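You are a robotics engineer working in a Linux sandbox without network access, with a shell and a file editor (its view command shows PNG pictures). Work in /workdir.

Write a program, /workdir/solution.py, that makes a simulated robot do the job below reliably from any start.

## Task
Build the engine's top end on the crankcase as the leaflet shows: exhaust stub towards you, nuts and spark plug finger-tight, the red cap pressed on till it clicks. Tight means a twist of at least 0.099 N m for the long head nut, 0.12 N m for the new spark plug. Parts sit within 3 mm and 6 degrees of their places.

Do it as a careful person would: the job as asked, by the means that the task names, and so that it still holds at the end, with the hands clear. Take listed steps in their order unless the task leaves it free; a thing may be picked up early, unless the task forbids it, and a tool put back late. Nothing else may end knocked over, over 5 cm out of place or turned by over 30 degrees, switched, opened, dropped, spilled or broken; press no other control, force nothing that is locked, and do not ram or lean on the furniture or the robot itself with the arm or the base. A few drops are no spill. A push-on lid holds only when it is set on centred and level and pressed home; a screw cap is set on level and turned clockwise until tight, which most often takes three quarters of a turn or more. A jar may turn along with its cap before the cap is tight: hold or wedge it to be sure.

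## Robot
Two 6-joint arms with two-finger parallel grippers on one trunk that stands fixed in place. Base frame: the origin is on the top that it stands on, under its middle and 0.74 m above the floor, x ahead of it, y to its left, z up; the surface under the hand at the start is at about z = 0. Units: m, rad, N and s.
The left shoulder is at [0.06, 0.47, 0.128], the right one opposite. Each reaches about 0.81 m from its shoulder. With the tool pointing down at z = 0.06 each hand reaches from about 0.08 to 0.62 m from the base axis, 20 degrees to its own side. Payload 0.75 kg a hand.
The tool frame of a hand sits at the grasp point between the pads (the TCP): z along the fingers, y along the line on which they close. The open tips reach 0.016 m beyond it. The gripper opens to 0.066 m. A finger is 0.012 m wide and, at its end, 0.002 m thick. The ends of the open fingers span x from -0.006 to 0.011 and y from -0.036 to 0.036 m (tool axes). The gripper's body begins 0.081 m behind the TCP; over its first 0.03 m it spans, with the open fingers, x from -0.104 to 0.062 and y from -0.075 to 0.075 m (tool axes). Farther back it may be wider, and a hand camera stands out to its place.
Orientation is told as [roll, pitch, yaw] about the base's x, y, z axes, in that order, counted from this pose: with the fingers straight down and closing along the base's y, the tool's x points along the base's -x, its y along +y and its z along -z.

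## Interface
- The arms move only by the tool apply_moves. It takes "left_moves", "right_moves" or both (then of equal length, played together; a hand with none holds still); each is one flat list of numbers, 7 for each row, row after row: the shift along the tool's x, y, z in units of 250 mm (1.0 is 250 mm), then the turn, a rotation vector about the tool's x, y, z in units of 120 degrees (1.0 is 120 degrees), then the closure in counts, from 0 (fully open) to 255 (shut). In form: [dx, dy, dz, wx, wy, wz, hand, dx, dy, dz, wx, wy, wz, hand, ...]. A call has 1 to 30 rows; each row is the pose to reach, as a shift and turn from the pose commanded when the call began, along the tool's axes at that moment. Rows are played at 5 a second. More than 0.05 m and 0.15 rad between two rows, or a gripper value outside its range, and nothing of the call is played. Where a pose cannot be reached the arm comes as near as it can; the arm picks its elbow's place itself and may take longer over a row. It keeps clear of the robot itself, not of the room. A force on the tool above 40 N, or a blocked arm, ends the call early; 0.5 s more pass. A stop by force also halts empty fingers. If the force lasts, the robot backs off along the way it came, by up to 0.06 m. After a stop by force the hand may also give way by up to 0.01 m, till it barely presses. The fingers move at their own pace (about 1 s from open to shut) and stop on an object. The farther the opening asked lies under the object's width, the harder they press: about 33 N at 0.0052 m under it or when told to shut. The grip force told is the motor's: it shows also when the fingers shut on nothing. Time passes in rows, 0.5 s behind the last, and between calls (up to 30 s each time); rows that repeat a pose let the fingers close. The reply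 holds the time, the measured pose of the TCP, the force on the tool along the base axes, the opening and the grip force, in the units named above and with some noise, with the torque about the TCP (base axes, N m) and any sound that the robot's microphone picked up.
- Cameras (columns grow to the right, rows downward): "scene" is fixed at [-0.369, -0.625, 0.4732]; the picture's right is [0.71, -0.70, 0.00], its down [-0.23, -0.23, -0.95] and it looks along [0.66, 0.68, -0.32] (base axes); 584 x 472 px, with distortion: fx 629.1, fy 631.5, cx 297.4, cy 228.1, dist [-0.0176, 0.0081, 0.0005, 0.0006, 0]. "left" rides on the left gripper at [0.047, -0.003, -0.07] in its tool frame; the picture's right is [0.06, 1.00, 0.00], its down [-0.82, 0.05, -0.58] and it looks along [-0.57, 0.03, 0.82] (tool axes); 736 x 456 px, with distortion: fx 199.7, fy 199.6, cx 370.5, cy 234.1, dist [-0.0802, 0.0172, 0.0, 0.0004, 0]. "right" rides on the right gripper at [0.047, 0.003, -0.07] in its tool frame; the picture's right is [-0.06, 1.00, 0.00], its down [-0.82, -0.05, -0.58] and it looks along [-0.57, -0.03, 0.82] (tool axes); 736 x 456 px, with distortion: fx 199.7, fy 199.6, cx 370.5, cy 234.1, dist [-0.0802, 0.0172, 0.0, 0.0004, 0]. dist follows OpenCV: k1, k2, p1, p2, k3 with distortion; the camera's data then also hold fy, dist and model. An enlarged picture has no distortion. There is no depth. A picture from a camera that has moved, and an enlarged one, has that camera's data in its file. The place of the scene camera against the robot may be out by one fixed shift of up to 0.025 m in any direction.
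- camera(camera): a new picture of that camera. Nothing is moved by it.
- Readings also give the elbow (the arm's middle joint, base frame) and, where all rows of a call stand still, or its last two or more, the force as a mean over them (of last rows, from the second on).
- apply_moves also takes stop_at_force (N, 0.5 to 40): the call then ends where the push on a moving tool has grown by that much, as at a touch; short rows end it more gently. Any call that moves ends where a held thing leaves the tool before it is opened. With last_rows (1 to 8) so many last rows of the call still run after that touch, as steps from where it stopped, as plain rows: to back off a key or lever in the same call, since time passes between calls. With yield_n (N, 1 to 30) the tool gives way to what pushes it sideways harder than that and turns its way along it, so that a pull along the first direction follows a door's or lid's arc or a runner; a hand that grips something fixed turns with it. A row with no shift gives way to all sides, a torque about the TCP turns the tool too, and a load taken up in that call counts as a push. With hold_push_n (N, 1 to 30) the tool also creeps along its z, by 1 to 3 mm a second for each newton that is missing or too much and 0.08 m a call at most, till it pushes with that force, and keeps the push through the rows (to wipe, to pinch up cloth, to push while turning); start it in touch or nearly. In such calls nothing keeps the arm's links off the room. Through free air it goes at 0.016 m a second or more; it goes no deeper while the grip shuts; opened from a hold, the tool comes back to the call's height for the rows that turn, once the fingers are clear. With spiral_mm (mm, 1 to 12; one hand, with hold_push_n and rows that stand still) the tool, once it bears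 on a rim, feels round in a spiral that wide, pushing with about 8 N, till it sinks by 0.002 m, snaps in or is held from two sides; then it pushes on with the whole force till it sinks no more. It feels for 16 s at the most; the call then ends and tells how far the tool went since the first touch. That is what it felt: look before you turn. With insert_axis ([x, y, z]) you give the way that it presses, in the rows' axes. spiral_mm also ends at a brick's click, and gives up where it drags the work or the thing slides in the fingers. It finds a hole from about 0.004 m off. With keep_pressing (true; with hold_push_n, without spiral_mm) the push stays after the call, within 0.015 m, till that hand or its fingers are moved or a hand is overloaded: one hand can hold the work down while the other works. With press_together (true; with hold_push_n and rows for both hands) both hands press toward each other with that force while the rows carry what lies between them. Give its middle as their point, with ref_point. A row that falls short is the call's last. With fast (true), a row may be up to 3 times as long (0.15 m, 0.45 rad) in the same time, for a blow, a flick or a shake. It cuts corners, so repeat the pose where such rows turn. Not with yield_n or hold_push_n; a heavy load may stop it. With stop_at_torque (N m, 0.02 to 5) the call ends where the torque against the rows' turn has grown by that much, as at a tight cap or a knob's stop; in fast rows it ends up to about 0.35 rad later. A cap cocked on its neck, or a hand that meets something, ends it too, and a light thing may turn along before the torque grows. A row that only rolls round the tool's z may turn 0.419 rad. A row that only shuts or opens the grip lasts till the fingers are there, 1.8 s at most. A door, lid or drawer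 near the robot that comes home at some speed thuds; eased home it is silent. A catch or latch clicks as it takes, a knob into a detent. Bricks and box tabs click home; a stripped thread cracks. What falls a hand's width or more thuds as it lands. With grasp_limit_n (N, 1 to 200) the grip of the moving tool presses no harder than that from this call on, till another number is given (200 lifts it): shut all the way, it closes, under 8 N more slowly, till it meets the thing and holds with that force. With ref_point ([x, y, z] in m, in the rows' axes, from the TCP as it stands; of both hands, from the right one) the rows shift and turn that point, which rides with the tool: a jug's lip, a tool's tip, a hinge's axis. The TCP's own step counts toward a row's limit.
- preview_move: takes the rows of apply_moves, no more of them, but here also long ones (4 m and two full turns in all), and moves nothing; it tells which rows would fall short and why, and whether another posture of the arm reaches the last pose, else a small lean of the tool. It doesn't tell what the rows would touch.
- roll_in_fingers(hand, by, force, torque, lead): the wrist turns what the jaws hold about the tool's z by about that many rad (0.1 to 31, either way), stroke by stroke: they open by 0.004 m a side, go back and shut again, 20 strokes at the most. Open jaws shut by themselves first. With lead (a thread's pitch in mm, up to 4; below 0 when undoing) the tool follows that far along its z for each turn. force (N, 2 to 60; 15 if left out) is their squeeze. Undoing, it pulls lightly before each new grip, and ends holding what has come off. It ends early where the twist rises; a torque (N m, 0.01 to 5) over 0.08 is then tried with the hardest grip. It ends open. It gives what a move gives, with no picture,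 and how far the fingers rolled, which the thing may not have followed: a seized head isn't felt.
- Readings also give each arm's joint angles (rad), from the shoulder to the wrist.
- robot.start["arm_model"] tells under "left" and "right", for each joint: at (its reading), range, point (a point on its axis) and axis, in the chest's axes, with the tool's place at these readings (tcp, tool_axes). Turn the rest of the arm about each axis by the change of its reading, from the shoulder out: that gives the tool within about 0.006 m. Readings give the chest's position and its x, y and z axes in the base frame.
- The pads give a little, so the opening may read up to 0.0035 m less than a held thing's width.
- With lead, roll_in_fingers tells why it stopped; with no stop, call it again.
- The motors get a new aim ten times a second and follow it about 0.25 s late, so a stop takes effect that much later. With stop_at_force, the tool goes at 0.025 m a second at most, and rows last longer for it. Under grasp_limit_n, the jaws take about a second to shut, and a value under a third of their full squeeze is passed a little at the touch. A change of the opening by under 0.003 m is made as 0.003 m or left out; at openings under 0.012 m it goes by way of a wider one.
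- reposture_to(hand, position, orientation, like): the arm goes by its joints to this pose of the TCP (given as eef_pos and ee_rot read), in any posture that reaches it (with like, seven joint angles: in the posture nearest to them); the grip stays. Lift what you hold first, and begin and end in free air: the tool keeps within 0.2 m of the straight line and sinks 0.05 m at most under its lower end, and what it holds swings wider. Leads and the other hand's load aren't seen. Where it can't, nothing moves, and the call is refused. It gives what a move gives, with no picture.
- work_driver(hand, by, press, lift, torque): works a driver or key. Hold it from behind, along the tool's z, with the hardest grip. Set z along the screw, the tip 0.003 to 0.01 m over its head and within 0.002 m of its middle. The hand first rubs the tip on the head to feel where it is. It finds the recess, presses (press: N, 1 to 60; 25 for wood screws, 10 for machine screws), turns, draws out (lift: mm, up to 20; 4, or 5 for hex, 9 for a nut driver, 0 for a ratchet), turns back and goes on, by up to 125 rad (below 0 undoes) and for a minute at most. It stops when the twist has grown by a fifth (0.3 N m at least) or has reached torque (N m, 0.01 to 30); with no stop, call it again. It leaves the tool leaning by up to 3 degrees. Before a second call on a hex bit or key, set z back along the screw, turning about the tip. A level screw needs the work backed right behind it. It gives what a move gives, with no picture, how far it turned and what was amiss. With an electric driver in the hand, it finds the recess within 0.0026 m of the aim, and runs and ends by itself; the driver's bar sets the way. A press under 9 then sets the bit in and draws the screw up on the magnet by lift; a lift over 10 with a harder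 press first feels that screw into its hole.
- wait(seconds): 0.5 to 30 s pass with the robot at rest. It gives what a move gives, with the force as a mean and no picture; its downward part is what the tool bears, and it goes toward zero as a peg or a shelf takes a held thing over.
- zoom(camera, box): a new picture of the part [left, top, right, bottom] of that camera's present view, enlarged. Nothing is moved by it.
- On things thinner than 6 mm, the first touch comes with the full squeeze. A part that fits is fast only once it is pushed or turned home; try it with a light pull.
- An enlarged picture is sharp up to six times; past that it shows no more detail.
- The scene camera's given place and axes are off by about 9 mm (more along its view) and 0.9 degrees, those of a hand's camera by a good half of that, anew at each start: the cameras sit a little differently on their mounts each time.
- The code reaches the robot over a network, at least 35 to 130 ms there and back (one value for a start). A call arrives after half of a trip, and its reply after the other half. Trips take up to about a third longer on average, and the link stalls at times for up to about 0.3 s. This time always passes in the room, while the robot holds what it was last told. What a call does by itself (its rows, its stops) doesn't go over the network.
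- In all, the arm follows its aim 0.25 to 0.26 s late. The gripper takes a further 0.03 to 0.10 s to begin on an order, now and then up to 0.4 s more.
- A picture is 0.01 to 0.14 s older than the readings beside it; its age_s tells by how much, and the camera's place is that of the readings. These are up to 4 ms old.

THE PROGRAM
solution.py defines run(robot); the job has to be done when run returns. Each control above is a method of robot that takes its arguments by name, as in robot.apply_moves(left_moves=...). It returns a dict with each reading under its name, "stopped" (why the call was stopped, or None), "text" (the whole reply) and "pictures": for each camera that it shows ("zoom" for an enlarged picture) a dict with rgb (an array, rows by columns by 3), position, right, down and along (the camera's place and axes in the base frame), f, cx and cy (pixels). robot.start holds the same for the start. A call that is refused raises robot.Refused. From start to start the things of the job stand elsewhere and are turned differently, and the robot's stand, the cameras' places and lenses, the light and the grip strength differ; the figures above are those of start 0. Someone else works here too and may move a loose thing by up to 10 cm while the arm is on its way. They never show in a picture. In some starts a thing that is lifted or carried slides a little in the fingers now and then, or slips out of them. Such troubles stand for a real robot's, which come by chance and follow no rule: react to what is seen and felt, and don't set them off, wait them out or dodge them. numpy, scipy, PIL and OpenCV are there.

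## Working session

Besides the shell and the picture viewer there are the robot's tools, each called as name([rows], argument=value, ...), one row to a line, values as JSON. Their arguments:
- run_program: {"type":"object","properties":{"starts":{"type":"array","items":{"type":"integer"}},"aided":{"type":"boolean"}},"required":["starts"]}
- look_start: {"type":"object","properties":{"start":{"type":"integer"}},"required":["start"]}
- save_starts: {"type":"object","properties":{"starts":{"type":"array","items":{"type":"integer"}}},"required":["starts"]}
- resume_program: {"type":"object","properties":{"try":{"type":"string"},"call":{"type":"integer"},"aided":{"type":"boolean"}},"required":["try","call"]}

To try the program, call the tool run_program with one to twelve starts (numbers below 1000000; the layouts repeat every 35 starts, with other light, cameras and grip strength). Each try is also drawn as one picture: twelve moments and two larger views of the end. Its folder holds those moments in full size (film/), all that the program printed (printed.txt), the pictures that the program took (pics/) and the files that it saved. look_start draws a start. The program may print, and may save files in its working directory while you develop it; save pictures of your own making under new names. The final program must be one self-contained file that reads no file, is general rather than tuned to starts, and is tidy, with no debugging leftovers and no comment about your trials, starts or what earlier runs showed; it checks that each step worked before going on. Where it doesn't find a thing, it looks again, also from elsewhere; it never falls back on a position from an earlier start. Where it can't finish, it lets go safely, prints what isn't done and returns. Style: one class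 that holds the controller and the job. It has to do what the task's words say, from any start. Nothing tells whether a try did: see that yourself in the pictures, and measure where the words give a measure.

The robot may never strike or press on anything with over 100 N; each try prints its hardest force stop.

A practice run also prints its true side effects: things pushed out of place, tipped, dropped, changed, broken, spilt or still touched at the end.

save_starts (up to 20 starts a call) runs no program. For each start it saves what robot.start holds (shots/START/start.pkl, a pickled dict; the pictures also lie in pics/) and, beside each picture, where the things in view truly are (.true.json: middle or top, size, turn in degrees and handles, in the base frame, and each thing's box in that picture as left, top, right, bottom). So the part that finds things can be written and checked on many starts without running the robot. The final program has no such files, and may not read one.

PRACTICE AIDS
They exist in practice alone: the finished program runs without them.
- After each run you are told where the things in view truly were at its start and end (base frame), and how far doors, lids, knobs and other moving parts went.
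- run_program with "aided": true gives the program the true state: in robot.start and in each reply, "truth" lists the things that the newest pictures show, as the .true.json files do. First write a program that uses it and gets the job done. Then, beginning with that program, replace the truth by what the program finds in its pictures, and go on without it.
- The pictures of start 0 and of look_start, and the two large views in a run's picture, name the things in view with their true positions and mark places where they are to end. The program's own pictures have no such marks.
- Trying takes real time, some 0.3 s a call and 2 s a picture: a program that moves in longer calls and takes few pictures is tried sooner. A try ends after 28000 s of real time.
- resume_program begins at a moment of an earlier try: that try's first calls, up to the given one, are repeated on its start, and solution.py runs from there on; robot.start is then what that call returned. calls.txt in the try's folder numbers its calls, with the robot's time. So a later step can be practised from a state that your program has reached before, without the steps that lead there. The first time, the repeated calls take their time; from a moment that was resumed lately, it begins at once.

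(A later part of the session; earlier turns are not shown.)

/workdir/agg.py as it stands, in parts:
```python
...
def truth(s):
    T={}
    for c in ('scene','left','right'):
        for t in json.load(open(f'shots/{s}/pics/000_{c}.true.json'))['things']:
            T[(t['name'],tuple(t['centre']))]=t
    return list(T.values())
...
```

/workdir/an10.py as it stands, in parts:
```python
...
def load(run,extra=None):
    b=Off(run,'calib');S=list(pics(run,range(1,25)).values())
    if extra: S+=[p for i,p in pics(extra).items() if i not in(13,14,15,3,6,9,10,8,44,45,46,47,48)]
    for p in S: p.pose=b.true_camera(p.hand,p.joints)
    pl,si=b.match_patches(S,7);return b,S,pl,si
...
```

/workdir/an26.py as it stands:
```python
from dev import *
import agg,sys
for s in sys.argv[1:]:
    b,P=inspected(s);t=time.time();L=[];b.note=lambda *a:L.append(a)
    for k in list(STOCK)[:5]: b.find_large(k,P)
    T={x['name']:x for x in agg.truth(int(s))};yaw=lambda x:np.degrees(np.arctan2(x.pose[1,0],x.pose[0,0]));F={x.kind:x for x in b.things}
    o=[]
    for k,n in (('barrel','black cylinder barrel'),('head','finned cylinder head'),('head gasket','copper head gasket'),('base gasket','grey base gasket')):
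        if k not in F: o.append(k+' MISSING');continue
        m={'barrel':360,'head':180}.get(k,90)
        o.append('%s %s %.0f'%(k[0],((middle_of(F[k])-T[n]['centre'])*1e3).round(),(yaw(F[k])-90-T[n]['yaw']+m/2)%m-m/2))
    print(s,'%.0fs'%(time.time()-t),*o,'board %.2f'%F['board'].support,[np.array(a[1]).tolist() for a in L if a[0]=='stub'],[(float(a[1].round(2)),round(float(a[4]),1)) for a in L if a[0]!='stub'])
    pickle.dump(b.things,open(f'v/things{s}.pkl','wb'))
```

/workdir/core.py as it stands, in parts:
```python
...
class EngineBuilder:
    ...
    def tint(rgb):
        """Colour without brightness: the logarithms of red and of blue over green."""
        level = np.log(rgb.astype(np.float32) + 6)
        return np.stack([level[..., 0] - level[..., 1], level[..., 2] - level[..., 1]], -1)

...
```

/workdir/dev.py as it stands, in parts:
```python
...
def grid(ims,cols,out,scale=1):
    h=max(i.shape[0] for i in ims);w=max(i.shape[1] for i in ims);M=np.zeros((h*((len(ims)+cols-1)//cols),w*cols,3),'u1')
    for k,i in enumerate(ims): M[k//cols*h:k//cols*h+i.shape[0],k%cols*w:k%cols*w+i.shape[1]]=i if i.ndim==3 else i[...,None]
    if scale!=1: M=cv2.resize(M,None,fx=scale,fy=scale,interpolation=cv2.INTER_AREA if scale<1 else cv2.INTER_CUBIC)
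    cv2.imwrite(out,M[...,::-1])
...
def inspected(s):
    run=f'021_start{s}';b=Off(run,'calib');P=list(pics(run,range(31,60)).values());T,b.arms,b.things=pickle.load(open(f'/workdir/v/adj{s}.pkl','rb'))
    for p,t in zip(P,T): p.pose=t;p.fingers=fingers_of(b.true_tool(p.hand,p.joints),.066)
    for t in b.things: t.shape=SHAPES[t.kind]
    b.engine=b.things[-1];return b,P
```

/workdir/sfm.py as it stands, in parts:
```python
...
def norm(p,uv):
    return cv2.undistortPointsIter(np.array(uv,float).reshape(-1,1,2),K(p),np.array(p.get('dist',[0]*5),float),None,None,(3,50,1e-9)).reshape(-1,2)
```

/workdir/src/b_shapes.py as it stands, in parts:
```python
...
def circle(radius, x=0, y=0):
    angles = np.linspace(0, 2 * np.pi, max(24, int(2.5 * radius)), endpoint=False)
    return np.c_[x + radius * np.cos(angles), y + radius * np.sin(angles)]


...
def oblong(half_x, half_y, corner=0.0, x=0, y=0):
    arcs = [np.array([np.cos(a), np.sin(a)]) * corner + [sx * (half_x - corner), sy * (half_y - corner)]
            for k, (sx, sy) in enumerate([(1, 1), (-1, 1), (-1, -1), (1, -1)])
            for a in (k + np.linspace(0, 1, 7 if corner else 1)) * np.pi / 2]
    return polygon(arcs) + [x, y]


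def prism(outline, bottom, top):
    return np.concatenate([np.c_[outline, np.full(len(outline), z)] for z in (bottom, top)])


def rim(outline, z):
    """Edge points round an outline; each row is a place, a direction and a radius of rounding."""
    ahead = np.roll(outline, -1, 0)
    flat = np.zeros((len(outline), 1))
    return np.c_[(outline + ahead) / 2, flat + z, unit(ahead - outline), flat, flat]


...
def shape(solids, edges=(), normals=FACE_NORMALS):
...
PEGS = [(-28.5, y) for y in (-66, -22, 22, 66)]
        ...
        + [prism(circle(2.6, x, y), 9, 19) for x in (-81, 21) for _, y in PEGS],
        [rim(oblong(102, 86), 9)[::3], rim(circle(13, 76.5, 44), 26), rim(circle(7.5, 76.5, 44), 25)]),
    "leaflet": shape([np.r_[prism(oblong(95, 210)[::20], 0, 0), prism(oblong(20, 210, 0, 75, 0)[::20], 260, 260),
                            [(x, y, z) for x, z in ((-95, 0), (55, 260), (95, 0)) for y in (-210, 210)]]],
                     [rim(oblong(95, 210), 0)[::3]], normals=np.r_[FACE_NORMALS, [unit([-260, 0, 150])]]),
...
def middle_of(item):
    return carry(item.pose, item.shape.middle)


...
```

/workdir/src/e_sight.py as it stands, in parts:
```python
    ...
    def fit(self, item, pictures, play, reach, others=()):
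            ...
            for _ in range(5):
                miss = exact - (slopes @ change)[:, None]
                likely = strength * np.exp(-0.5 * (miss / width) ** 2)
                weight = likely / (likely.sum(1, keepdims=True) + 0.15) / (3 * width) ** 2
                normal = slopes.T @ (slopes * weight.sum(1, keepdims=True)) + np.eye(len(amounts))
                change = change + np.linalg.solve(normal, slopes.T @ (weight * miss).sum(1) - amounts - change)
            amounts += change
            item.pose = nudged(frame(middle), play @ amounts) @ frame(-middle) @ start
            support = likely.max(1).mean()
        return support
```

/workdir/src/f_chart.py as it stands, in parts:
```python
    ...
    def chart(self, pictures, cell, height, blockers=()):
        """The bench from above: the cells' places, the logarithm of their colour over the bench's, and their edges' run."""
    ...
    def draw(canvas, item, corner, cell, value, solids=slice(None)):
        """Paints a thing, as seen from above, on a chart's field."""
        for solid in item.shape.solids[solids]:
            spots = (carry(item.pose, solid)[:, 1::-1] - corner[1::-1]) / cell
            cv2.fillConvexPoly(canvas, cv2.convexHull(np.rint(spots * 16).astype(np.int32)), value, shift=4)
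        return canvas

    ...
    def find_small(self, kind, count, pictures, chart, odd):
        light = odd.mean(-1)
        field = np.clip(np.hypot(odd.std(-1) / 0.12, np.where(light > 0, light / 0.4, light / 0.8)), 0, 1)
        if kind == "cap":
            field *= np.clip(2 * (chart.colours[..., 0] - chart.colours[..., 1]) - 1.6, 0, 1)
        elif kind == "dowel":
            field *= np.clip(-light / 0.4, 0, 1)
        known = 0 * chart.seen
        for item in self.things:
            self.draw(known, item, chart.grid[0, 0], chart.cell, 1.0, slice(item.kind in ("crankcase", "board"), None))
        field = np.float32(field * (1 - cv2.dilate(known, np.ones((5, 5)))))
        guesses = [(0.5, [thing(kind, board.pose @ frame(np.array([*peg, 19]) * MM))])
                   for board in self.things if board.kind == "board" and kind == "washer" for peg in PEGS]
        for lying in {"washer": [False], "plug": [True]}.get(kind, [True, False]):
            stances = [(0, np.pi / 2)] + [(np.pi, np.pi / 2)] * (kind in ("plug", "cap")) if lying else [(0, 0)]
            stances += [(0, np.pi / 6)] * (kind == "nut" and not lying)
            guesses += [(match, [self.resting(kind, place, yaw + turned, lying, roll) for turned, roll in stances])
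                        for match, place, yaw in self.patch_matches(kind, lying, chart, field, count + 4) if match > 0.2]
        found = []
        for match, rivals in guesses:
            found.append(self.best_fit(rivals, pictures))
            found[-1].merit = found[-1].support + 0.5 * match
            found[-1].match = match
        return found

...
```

View /workdir/v/a.png

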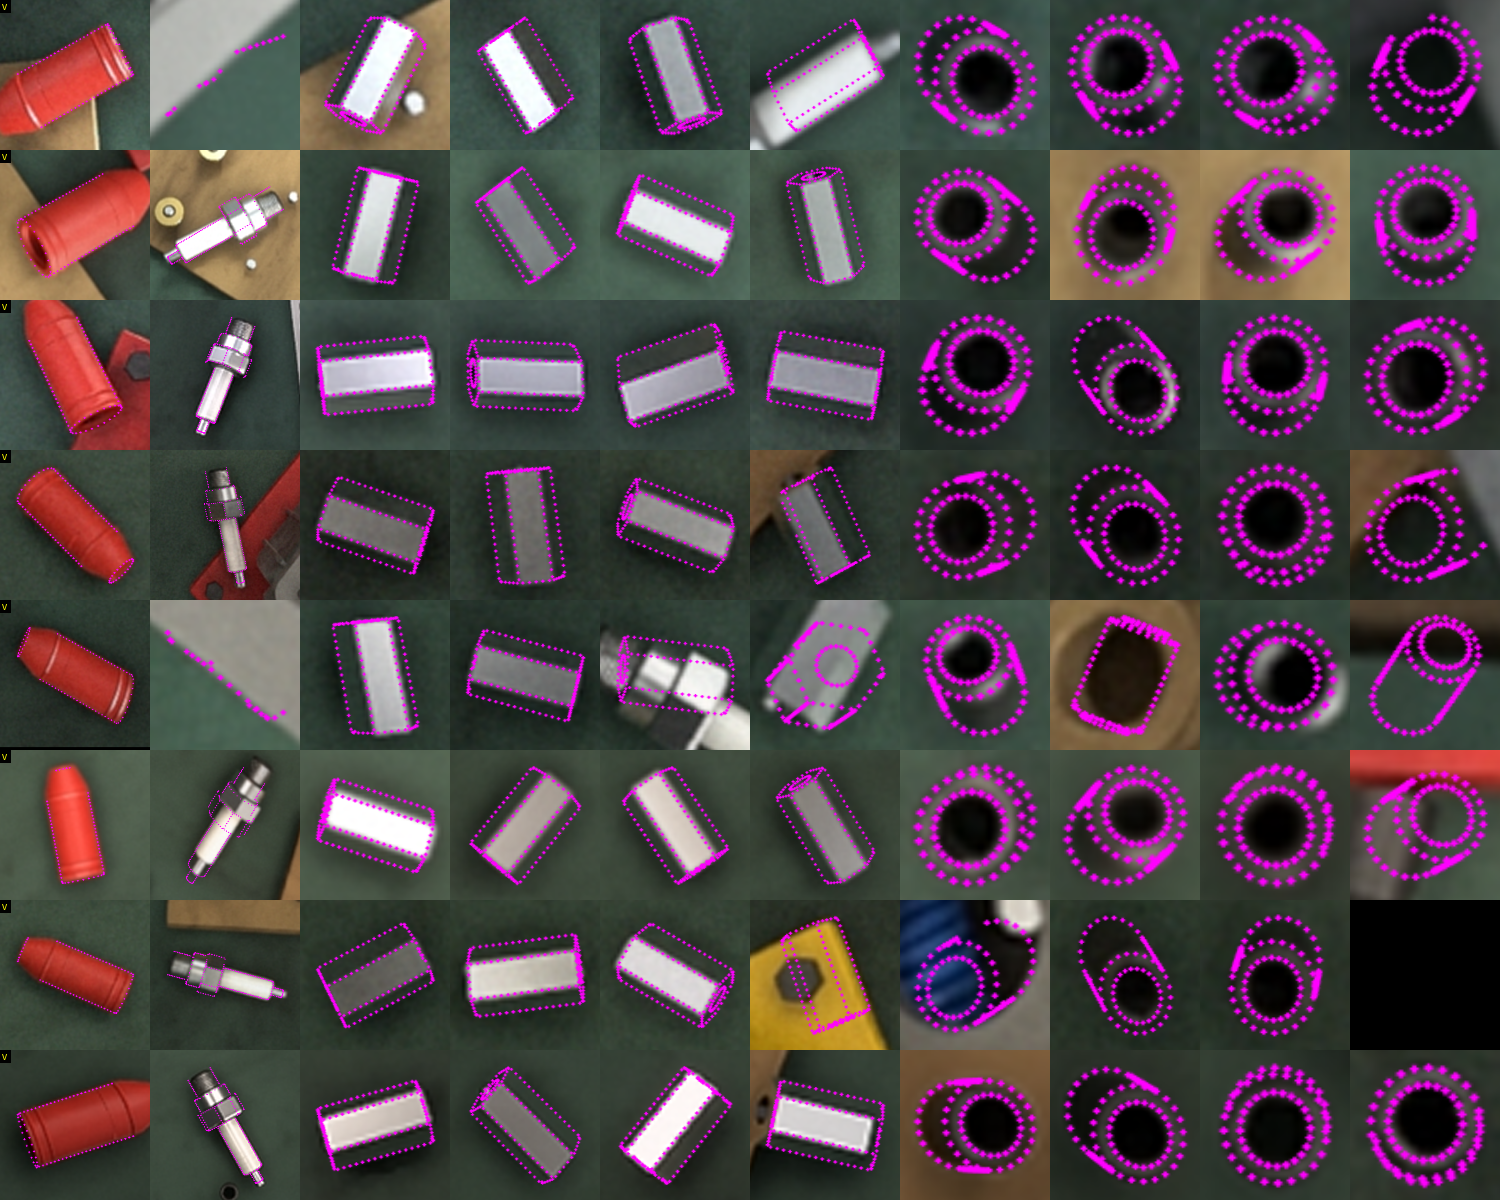

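```bash
cd /workdir
python - <<'E'
s=open('src/b_shapes.py').read()
s=s.replace('''[rim(oblong(102, 86), 9)[::3], rim(circle(13, 76.5, 44), 26), rim(circle(7.5, 76.5, 44), 25)]),''','''[rim(oblong(102, 86), 9)[::3], rim(circle(13, 76.5, 44), 26), rim(circle(7.5, 76.5, 44), 25)]
        + [rim(circle(2.6, x, y), 19)[::3] for x in (-81, 21) for _, y in PEGS]),''')
s=s.replace('''prism(oblong(95, 210)[::20], 0, 0), prism(oblong(20, 210, 0, 75, 0)[::20], 260, 260),
                            [(x, y, z) for x, z in ((-95, 0), (55, 260), (95, 0)) for y in (-210, 210)]]],''','''prism(oblong(97, 213)[::20], 0, 0), prism(oblong(20, 213, 0, 75, 0)[::20], 260, 260),
                            [(x, y, z) for x, z in ((-97, 0), (53, 260), (97, 0)) for y in (-213, 213)]]],''')
open('src/b_shapes.py','w').write(s)
s=open('src/e_sight.py').read()
s=s.replace("support = likely.max(1).mean()","support = likely.max(1).sum() / max(len(likely), 0.2 * len(item.shape.edges) * len(pictures))")
open('src/e_sight.py','w').write(s)
s=open('src/f_chart.py').read()
i=s.index('        light = odd.mean(-1)');j=s.index('        guesses = [(0.5')
s=s[:i]+'''        tint = chart.colours[..., ::2] - chart.colours[..., 1:2]
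        field = {"cap": 2 * tint[..., 0] - 1.6, "washer": odd.std(-1) / 0.12, "dowel": -odd.mean(-1) / 0.7}.get(kind)
        if field is None:
            field = 1.6 - np.linalg.norm(tint - STEEL_TINT, axis=-1) / 0.2
        known = 1 - chart.seen
        for item in self.things:
            self.draw(known, item, chart.grid[0, 0], chart.cell, 1.0, slice(item.kind in ("crankcase", "board"), None))
        field = np.float32(np.where(cv2.dilate(known, np.ones((3, 3))), 0.3, np.clip(field, 0, 1)))
        self.fields[kind] = field
'''+s[j:]
open('src/f_chart.py','w').write(s)
E
cat > an33.py <<'E'
from dev import *
import agg,sys
for s in sys.argv[1:]:
    b,P=inspected(s);T=agg.truth(int(s));th=pickle.load(open(f'v/things{s}.pkl','rb'))
    off=[middle_of(x) for x in th if x.kind=='head'][0]-[x['centre'] for x in T if 'cylinder head' in x['name']][0]
    ch=b.chart(P,.001,.012);o=[]
    for x in T:
        if 'nut' in x['name']:
            i,j=np.rint((x['centre']+off-ch.grid[0,0])[:2]/.001).astype(int);c=ch.colours[i-2:i+3,j-2:j+3].mean((0,1));o.append(np.round([c[0]-c[1],c[2]-c[1],c[1]],2).astype(float).round(2).tolist())
    print(s,o)
E
./build.sh; python an33.py 1 2 5 8 14 22 26 29
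```

```text
1 [[0.23, 0.13, 0.79], [0.24, 0.12, 1.01], [0.25, 0.11, 0.87], [0.2, 0.13, 1.02]]
2 [[0.23, 0.16, 0.46], [0.24, 0.16, 0.8], [0.22, 0.16, 1.05], [0.23, 0.15, 0.61]]
5 [[0.39, -0.08, 0.33], [0.23, 0.16, 0.19], [0.08, 0.04, -0.06], [0.19, 0.11, 0.14]]
8 [[0.18, 0.16, 0.94], [0.21, 0.13, 0.73], [0.2, 0.14, 0.66], [0.19, 0.15, 0.75]]
14 [[0.21, 0.16, 0.95], [0.15, 0.19, 0.92], [0.2, 0.16, 0.7], [0.21, 0.15, 0.78]]
22 [[0.21, 0.13, 1.04], [0.21, 0.13, 0.91], [0.21, 0.12, 0.77], [0.22, 0.12, 0.97]]
26 [[0.16, 0.14, -0.18], [0.21, 0.14, 0.42], [0.21, 0.16, 0.98], [0.19, 0.19, 0.98]]
29 [[0.11, 0.06, 0.32], [0.17, 0.16, 0.95], [0.09, 0.04, -0.08], [0.22, 0.14, 0.6]]
```

```bash
cd /workdir && wc -l src/*.py && cat build.sh && ls
```

```text
  147 src/a_head.py
  213 src/b_shapes.py
  146 src/c_arm.py
  150 src/d_calib.py
   81 src/e_sight.py
  253 src/f_chart.py
  150 src/g_move.py
  130 src/h_hand.py
   39 src/i_job.py
 1309 total
#!/bin/bash
cd /workdir; cat src/*.py > core.py
__pycache__
agg.py
an1.py
an10.py
an11.py
an12.py
an13.py
an14.py
an15.py
an16.py
an17.py
an18.py
an19.py
an2.py
an20.py
an21.py
an22.py
an23.py
an24.py
an25.py
an26.py
an27.py
an28.py
an29.py
an3.py
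an30.py
an31.py
an32.py
an33.py
an4.py
an5.py
an6.py
an7.py
an8.py
an9.py
ba.py
build.sh
cal.py
core.py
dev.py
dlib.py
lay.py
mont.py
pics
runs
sfm.py
sh.py
shots
solution.py
src
start0
t0.py
v
```

```bash
cd /workdir && cat src/a_head.py src/b_shapes.py
```

```text
"""Builds the top end of a two-stroke engine on its crankcase with two arms."""
from types import SimpleNamespace as Record

import cv2
import numpy as np
import scipy.sparse.linalg
from scipy import sparse
from scipy.spatial.transform import Rotation

MM = 0.001
UP = np.array([0.0, 0.0, 1.0])
POINT_DOWN = np.diag([-1.0, 1.0, -1.0])
SIDE = {"left": 1.0, "right": -1.0}
BENCH_AREA = (-0.01, 0.65, -0.46, 0.60)
OTHER = {"left": "right", "right": "left"}

# The arm: link lengths, joint ranges and the slack that friction leaves in each joint.
UPPER_ARM = np.array([0.06, 0.0, 0.3])
FOREARM = 0.3
HAND = 0.2
JOINT_LOW = np.array([-3.0, -1.75, 0.3, -2.95, 0.2, -2.97])
JOINT_HIGH = np.array([3.0, 1.18, 3.0, 2.95, 2.16, 2.97])
JOINT_BAND = np.array([[-4, -2, -15, -4.5, -7, -5], [3.5, 10, 7, 3.5, 6, 6]]) * MM
JOINT_BAND_BY_OUTREACH = np.array([[0, -0.092, 0, 0, 0, 0], [0, -0.035, 0, 0, 0, 0]])
FULL_OPENING = 0.066
TRAVEL_GAP = 0.012
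# How far an arm may differ from its drawing: joint offsets, camera mount, sag, shift and tilt of its base.
ERROR_SPREAD = np.array([0.03] * 6 + [0.006] * 3 + [0.009] * 3 + [0.004] * 3 + [0.002] * 3 + [0.006] * 2)


class Trouble(Exception):
    """A step did not work out."""


def unit(v):
    v = np.asarray(v, float)
    return v / np.maximum(np.linalg.norm(v, axis=-1, keepdims=True), 1e-12)


def turn(vector):
    return cv2.Rodrigues(np.asarray(vector, float))[0]


def turn_of(matrix):
    return Rotation.from_matrix(matrix).as_rotvec()


def about_y(angle):
    c, s = np.cos(angle), np.sin(angle)
    return np.array([[c, 0, s], [0, 1.0, 0], [-s, 0, c]])


def about_z(angle):
    c, s = np.cos(angle), np.sin(angle)
    return np.array([[c, -s, 0], [s, c, 0], [0, 0, 1.0]])


def frame(position=(0, 0, 0), axes=None):
    pose = np.eye(4)
    pose[:3, 3] = position
    if axes is not None:
        pose[:3, :3] = axes
    return pose


def inverse(pose):
    return frame(-pose[:3, :3].T @ pose[:3, 3], pose[:3, :3].T)


def carry(pose, points):
    """Points given in the frame `pose`, told in the frame that `pose` is given in."""
    return np.asarray(points) @ pose[:3, :3].T + pose[:3, 3]


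def nudged(pose, step):
    """The pose shifted by step[:3] and turned about its own origin by step[3:], in outer axes."""
    return frame(pose[:3, 3] + step[:3], turn(step[3:]) @ pose[:3, :3])


def shifted(pose, shift):
    return frame(pose[:3, 3] + shift, pose[:3, :3])


def step_between(start, end):
    return np.r_[end[:3, 3] - start[:3, 3], turn_of(end[:3, :3] @ start[:3, :3].T)]


def freedom(shifts, turns, axes=np.eye(3)):
    """How far a pose may be off, as columns of steps: millimetres along the axes, degrees about them."""
    return np.kron(np.eye(2), axes) * np.r_[np.array(shifts) * MM, np.radians(turns)]


def shoulder_of(hand):
    return np.array([0.06, 0.47 * SIDE[hand], 0.128])


def linkage(hand, q):
    """The tool's pose, the elbow and the wrist at the joint angles q."""
    upper = about_z(q[0]) @ about_y(q[1])
    elbow = shoulder_of(hand) + upper @ UPPER_ARM
    fore = upper @ about_y(q[2])
    wrist = elbow + fore[:, 2] * FOREARM
    axes = fore @ about_z(q[3]) @ about_y(q[4]) @ about_z(q[5])
    return frame(wrist + axes[:, 2] * HAND, axes), elbow, wrist


def tool_at(hand, q):
    return linkage(hand, q)[0]


def joints_at(hand, pose):
    """Joint angles for a tool pose, elbow up; beyond reach, the arm is stretched towards it."""
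    w = pose[:3, 3] - pose[:3, 2] * HAND - shoulder_of(hand)
    upper, crook = np.linalg.norm(UPPER_ARM), np.arctan2(UPPER_ARM[0], UPPER_ARM[2])
    bend = np.arccos(np.clip((w @ w - upper ** 2 - FOREARM ** 2) / (2 * upper * FOREARM), -1, 1))
    heading = np.arctan2(w[1], w[0])
    lean = (np.arctan2(np.hypot(w[0], w[1]), w[2]) - crook
            - np.arctan2(FOREARM * np.sin(bend), upper + FOREARM * np.cos(bend)))
    rest = (about_z(heading) @ about_y(lean + bend + crook)).T @ pose[:3, :3]
    return np.array([heading, lean, bend + crook, np.arctan2(rest[1, 2], rest[0, 2]),
                     np.arccos(np.clip(rest[2, 2], -1, 1)), np.arctan2(rest[2, 1], -rest[2, 0])])


def project(picture, points):
    """Pixels at which points of the base frame show in a picture."""
    local = (points - picture.pose[:3, 3]) @ picture.pose[:3, :3]
    depth = np.maximum(local[..., 2], 1e-3)
    u, v = local[..., 0] / depth, local[..., 1] / depth
    if picture.dist is not None:
        k1, k2, p1, p2, _ = picture.dist
        r2 = np.minimum(u * u + v * v, 1e3)
        radial = 1 + k1 * r2 + k2 * r2 * r2
        u, v = (u * radial + 2 * p1 * u * v + p2 * (r2 + 2 * u * u),
                v * radial + p1 * (r2 + 2 * v * v) + 2 * p2 * u * v)
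    return np.stack([u * picture.fx + picture.cx, v * picture.fy + picture.cy], -1)


def sample(image, pixels, border=cv2.BORDER_CONSTANT):
    pixels = np.clip(pixels, -1e4, 1e4).astype(np.float32)
    return cv2.remap(image, pixels[..., 0], pixels[..., 1], cv2.INTER_LINEAR, borderMode=border)


def peak_offset(before, peak, after):
    """Where between three samples a parabola through them peaks."""
    return 0.5 * (before - after) / np.minimum(before - 2 * peak + after, -1e-9)


# ---- the things of the job as convex solids and visible edges, drawn in millimetres ----

BEARINGS = np.radians(np.arange(0, 360, 15))
FACE_NORMALS = np.r_[np.c_[np.cos(BEARINGS), np.sin(BEARINGS), 0 * BEARINGS], [UP, -UP]]


def polygon(corners, spacing=2.5):
    corners = np.asarray(corners, float)
    return np.concatenate([np.linspace(a, b, max(1, round(np.linalg.norm(b - a) / spacing)), endpoint=False)
                           for a, b in zip(corners, np.roll(corners, -1, 0))])


def circle(radius, x=0, y=0):
    angles = np.linspace(0, 2 * np.pi, max(24, int(2.5 * radius)), endpoint=False)
    return np.c_[x + radius * np.cos(angles), y + radius * np.sin(angles)]


def hexagon(across_flats):
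    return polygon(circle(across_flats / np.sqrt(3))[::4], 1.5)


def oblong(half_x, half_y, corner=0.0, x=0, y=0):
    arcs = [np.array([np.cos(a), np.sin(a)]) * corner + [sx * (half_x - corner), sy * (half_y - corner)]
            for k, (sx, sy) in enumerate([(1, 1), (-1, 1), (-1, -1), (1, -1)])
            for a in (k + np.linspace(0, 1, 7 if corner else 1)) * np.pi / 2]
    return polygon(arcs) + [x, y]


def prism(outline, bottom, top):
    return np.concatenate([np.c_[outline, np.full(len(outline), z)] for z in (bottom, top)])


def rim(outline, z):
    """Edge points round an outline; each row is a place, a direction and a radius of rounding."""
    ahead = np.roll(outline, -1, 0)
    flat = np.zeros((len(outline), 1))
    return np.c_[(outline + ahead) / 2, flat + z, unit(ahead - outline), flat, flat]


def line(start, end, radius=0.0, spacing=2.0):
    start, end = np.array(start, float), np.array(end, float)
    count = max(2, round(np.linalg.norm(end - start) / spacing))
    places = start + (np.arange(count)[:, None] + 0.5) / count * (end - start)
    return np.c_[places, np.tile([*unit(end - start), radius], (count, 1))]


def flanks(radius, bottom, top, x=0, y=0, spacing=1.0):
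    """The two silhouette lines of an upright cylinder."""
    return np.concatenate([line([x, y, bottom], [x, y, top], r, spacing) for r in (radius, -radius)])


def hexagon_edges(across_flats, bottom, top):
    return np.concatenate([rim(hexagon(across_flats), bottom), rim(hexagon(across_flats), top)]
                          + [line([*c, bottom], [*c, top], spacing=1.5) for c in circle(across_flats / np.sqrt(3))[::4]])


def shape(solids, edges=(), normals=FACE_NORMALS):
    solids = [solid * MM for solid in solids]
    points = np.concatenate(solids)
    middle = (points.min(0) + points.max(0)) / 2
    return Record(solids=solids, normals=normals, offsets=np.array([(solid @ normals.T).max(0) for solid in solids]),
                  edges=np.concatenate([np.zeros((0, 7)), *edges]) * [MM, MM, MM, 1, 1, 1, MM],
                  points=points, middle=middle, radius=np.linalg.norm(points - middle, axis=1).max(), height=points[:, 2].max())


STUDS = [(-28, 28), (28, -28), (28, 28), (-28, -28)]
DOWEL_STUDS = STUDS[:2]
PEGS = [(-28.5, y) for y in (-66, -22, 22, 66)]
DECK, PISTON_TOP, STUD_TOP = 68.0, 117.0, 173.5


def bands(inner, bottom, top):
    """The solids of the cylinder's square section round a bore."""
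    half, middle = (38 - inner) / 2, (38 + inner) / 2
    outlines = [oblong(38, half, half, 0, side * middle) for side in (-1, 1)]
    outlines += [oblong(half, 38, half, side * middle, 0) for side in (-1, 1)] + [circle(11, 0.88 * x, 0.88 * y) for x, y in STUDS]
    return [prism(outline, bottom, top) for outline in outlines]


def gasket_shape():
    return shape(bands(21, 0, 2), [rim(oblong(38, 38, 10), 2), rim(circle(21), 2)] + [rim(circle(5.2, *at), 2) for at in STUDS])


SHAPES = {
    "crankcase": shape(
        [prism(oblong(55, 77), 0, 8), prism(oblong(41, 41, 8), 8, DECK), prism(oblong(28, 48), 8, 58),
         prism(oblong(14, 58), 8, 46), prism(oblong(7, 73), 8, 40), prism(circle(20), 74, PISTON_TOP - 2.5)]
        + [prism(circle(3, *at), DECK, STUD_TOP - 1.2) for at in STUDS]
        + [prism(circle(5.5, x, y), 8, 12) for x in (-45, 45) for y in (-67, 67)],
        [rim(oblong(55, 77), 8)[::2], rim(oblong(41, 41, 8), DECK), rim(circle(20), PISTON_TOP - 2.5),
         rim(circle(17.5), PISTON_TOP)]
        + [rim(circle(5.1, *at), DECK) for at in DOWEL_STUDS]
        + [flanks(3, DECK + 10, STUD_TOP - 15, *at, spacing=4) for at in STUDS]
        + [flanks(2.85, STUD_TOP - 14, STUD_TOP - 2, *at) for at in STUDS]
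        + [rim(circle(r, *at), z) for at in STUDS for r, z in ((1.8, STUD_TOP), (2.9, STUD_TOP - 1.2))]),
    "studs": shape(
        [prism(circle(3, *at), STUD_TOP - 36, STUD_TOP - 1.2) for at in STUDS],
        [flanks(3, STUD_TOP - 36, STUD_TOP - 15, *at, spacing=2) for at in STUDS]
        + [flanks(2.85, STUD_TOP - 14, STUD_TOP - 2, *at) for at in STUDS]
        + [rim(circle(r, *at), z) for at in STUDS for r, z in ((1.8, STUD_TOP), (2.9, STUD_TOP - 1.2))]),
    "board": shape(
        [prism(oblong(102, 86), 0, 9), prism(circle(13, 76.5, 44), 9, 26)]
        + [prism(circle(6, *at), 9, 19) for at in PEGS] + [prism(circle(2.6, *at), 19, 24) for at in PEGS]
        + [prism(circle(2.6, x, y), 9, 19) for x in (-81, 21) for _, y in PEGS],
        [rim(oblong(102, 86), 9)[::3], rim(circle(13, 76.5, 44), 26), rim(circle(7.5, 76.5, 44), 25)]
        + [rim(circle(2.6, x, y), 19)[::3] for x in (-81, 21) for _, y in PEGS]),
    "leaflet": shape([np.r_[prism(oblong(97, 213)[::20], 0, 0), prism(oblong(20, 213, 0, 75, 0)[::20], 260, 260),
                            [(x, y, z) for x, z in ((-97, 0), (53, 260), (97, 0)) for y in (-213, 213)]]],
                     [rim(oblong(95, 210), 0)[::3]], normals=np.r_[FACE_NORMALS, [unit([-260, 0, 150])]]),
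    "mast": shape([prism(circle(55), 0, 100), prism(circle(45), 100, 900)]),
    "arm base": shape([prism(circle(112), 0, 25), prism(circle(85), 25, 170)]),
    "holder": shape([prism(oblong(41, 18), 0, 6)] + [prism(oblong(41, 3, 0, 0, y), 6, 15) for y in (-15, 15)],
                    [rim(oblong(41, 3, 0, 0, y), 15) for y in (-15, 15)]),
    "base gasket": gasket_shape(),
    "head gasket": gasket_shape(),
    "barrel": shape(
        [prism(oblong(38, 38, 10), 0, 66.5), prism(oblong(41, 41, 10), 10, 60), *bands(24, 66.5, 70)]
        + [prism(oblong(16, y, 0, -55, 0), 38 - z, 38 + z) for y, z in ((12.5, 4), (9, 9), (4, 12.5))],
        [rim(oblong(38, 38, 10), 70), rim(circle(24), 70), rim(circle(20.5), 67)]
        + [rim(circle(5.1 if at in DOWEL_STUDS else 3.6, *at), 70) for at in STUDS]
        + [line([-44, 0, 38], [-70, 0, 38], r, 1.0) for r in (13.5, -13.5)]),
    "head": shape(
        [prism(oblong(42, 42, 10), 0, 12), prism(oblong(42, 15), 12, 30), prism(oblong(16, 41), 12, 17)]
        + [prism(circle(8.5, *at), 12, 18.5) for at in STUDS],
        [rim(oblong(42, 42, 10), 12), rim(circle(15.5), 30), rim(circle(8.3), 30)]
        + [rim(circle(r, *at), 18.5) for at in STUDS for r in (3.6, 8.5)]
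        + [line([17 * s, y + d, 30], [42 * s, y + d, 30], spacing=4) for s in (-1, 1)
           for y in range(-14, 15, 7) for d in (-1.1, 1.1)]),
    "dowel": shape([prism(circle(5), 0.8, 13.2)],
                   [rim(circle(5), 0.8), rim(circle(5), 13.2), rim(circle(3.4), 14), rim(circle(3.4), 0), flanks(5, 1, 13)]),
    "washer": shape([prism(circle(8), 0, 3)], [rim(circle(8), 0), rim(circle(8), 3), rim(circle(3.5), 3)]),
    "nut": shape([prism(hexagon(13), 0, 24)], [hexagon_edges(13, 0, 24), rim(circle(3.2), 0), rim(circle(3.2), 24)]),
    "plug": shape(
        [prism(circle(7), 0, 14), prism(circle(9.5), 14, 21), prism(hexagon(21), 21, 32), prism(circle(5.5), 32, 62),
         prism(circle(2.3), 62, 69)],
        [flanks(7, 2, 13), flanks(9.5, 14, 21), rim(circle(9.5), 14), hexagon_edges(21, 21.5, 31.5), flanks(5.5, 33, 62),
         rim(circle(5.5), 62), flanks(2.3, 62, 69), rim(circle(2.3), 69)]),
    "cap": shape([prism(circle(10), 0, 38), np.r_[prism(circle(9.5), 38, 38), prism(circle(6.5), 50, 50)]],
                 [flanks(9.8, 0, 38, spacing=1.5), rim(circle(10), 0), rim(circle(6.5), 50), flanks(8.7, 40, 43), flanks(7.2, 46, 49)]),
}


# The large things: the height and the heights' range of the edges to seek from above, and the turns that look alike there.
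LARGE = {"crankcase": (8, 0, 2), "leaflet": (0, 0, 2), "board": (9, 0, 2), "barrel": (70, 3, 4), "head": (21, 10, 2),
         "base gasket": (2, 0, 4), "head gasket": (2, 0, 4)}
# The loose things in the order in which they are sought, and how many there are.
STOCK = {"board": 1, "barrel": 1, "head": 1, "head gasket": 1, "base gasket": 1, "cap": 1, "plug": 1, "washer": 4, "nut": 4,
         "dowel": 4}


# Where the fingers take the round things: the height on the thing, how far beyond the TCP, and the width there.
RODS = {"dowel": (10, 12, 10), "washer": (1.5, 13.5, 16), "nut": (17.5, 10, 13), "plug": (42, 10, 11), "cap": (25, 9, 20)}


def finger_section(back):
    """The least and the greatest x, and the y beyond the pad, of a finger so many millimetres behind its tip."""
    wedge = min(back, 60)
    return -0.5 - 0.49 * wedge, 7.5 + 0.38 * wedge, 0.1 * wedge, 2 + 0.46 * wedge


def finger_shape():
    corners = np.array([(x, y, 16 - back) for back in (0, 60, 90)
                        for x in finger_section(back)[:2] for y in finger_section(back)[2:]])
    normals = unit([(-1, 0, 0.49), (1, 0, 0.38), (0, -1, -0.1), (0, 1, 0.46), (0, 0, 1), (0, 0, -1), (1, 0, 0), (0, 1, 0)])
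    return shape([corners], normals=normals)


def hand_balls():
    """Balls (x, y, z, radius) that cover one finger, and the rest of the hand."""
    finger = []
    for back in (0, 4, 9, 15, 22, 30, 39, 49, 60, 72, 84):
        x0, x1, y0, y1 = finger_section(back)
        finger += [(x, y, 16 - back, 0.04 * back)
                   for x, y in polygon([(x0, y0), (x1, y0), (x1, y1), (x0, y1)], 4 + back / 8)]
    body = [(x, y, -86, 17) for x in (-10, 10) for y in range(-70, 71, 14)]
    body += [(x, y, z, 26) for x in (-100, -75) for y in (-12, 12) for z in (-116, -122)]
    body += [(48, 0, -82, 16), (32, 0, -88, 14), (-45, 0, -120, 22)] + [(0, 0, z, 48) for z in range(-130, -221, -30)]
    return np.array(finger) * MM, np.array(body) * MM


FINGER = finger_shape()
FINGER_BALLS, BODY_BALLS = hand_balls()


def thing(kind, pose, form=None):
    return Record(kind=kind, pose=pose, shape=form or SHAPES[kind])


def middle_of(item):
    return carry(item.pose, item.shape.middle)


def distance_to(item, points):
    """About how far the points lie outside a thing; never more than in truth."""
    heights = carry(inverse(item.pose), points) @ item.shape.normals.T
    return np.min([(heights - offsets).max(-1) for offsets in item.shape.offsets], 0)


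def hidden_by(item, eye, points, growth=-0.3 * MM):
    """Which points the thing hides from the eye."""
    local = inverse(item.pose)
    room = item.shape.offsets + growth - carry(local, eye) @ item.shape.normals.T
    rates = ((points - eye) @ local[:3, :3].T @ item.shape.normals.T)[:, None]
    times = room / np.where(np.abs(rates) < 1e-9, 1e-9, rates)
    entry, leave = np.where(rates <= -1e-9, times, 0).max(-1), np.where(rates > -1e-9, times, 1).min(-1)
    return (entry < leave).any(-1)


def fingers_of(tool, opening):
    mirror = np.diag([1.0, -1.0, 1.0, 1.0])
    return [thing("finger", tool @ side @ frame([0, opening / 2, 0]), FINGER) for side in (np.eye(4), mirror)]
```

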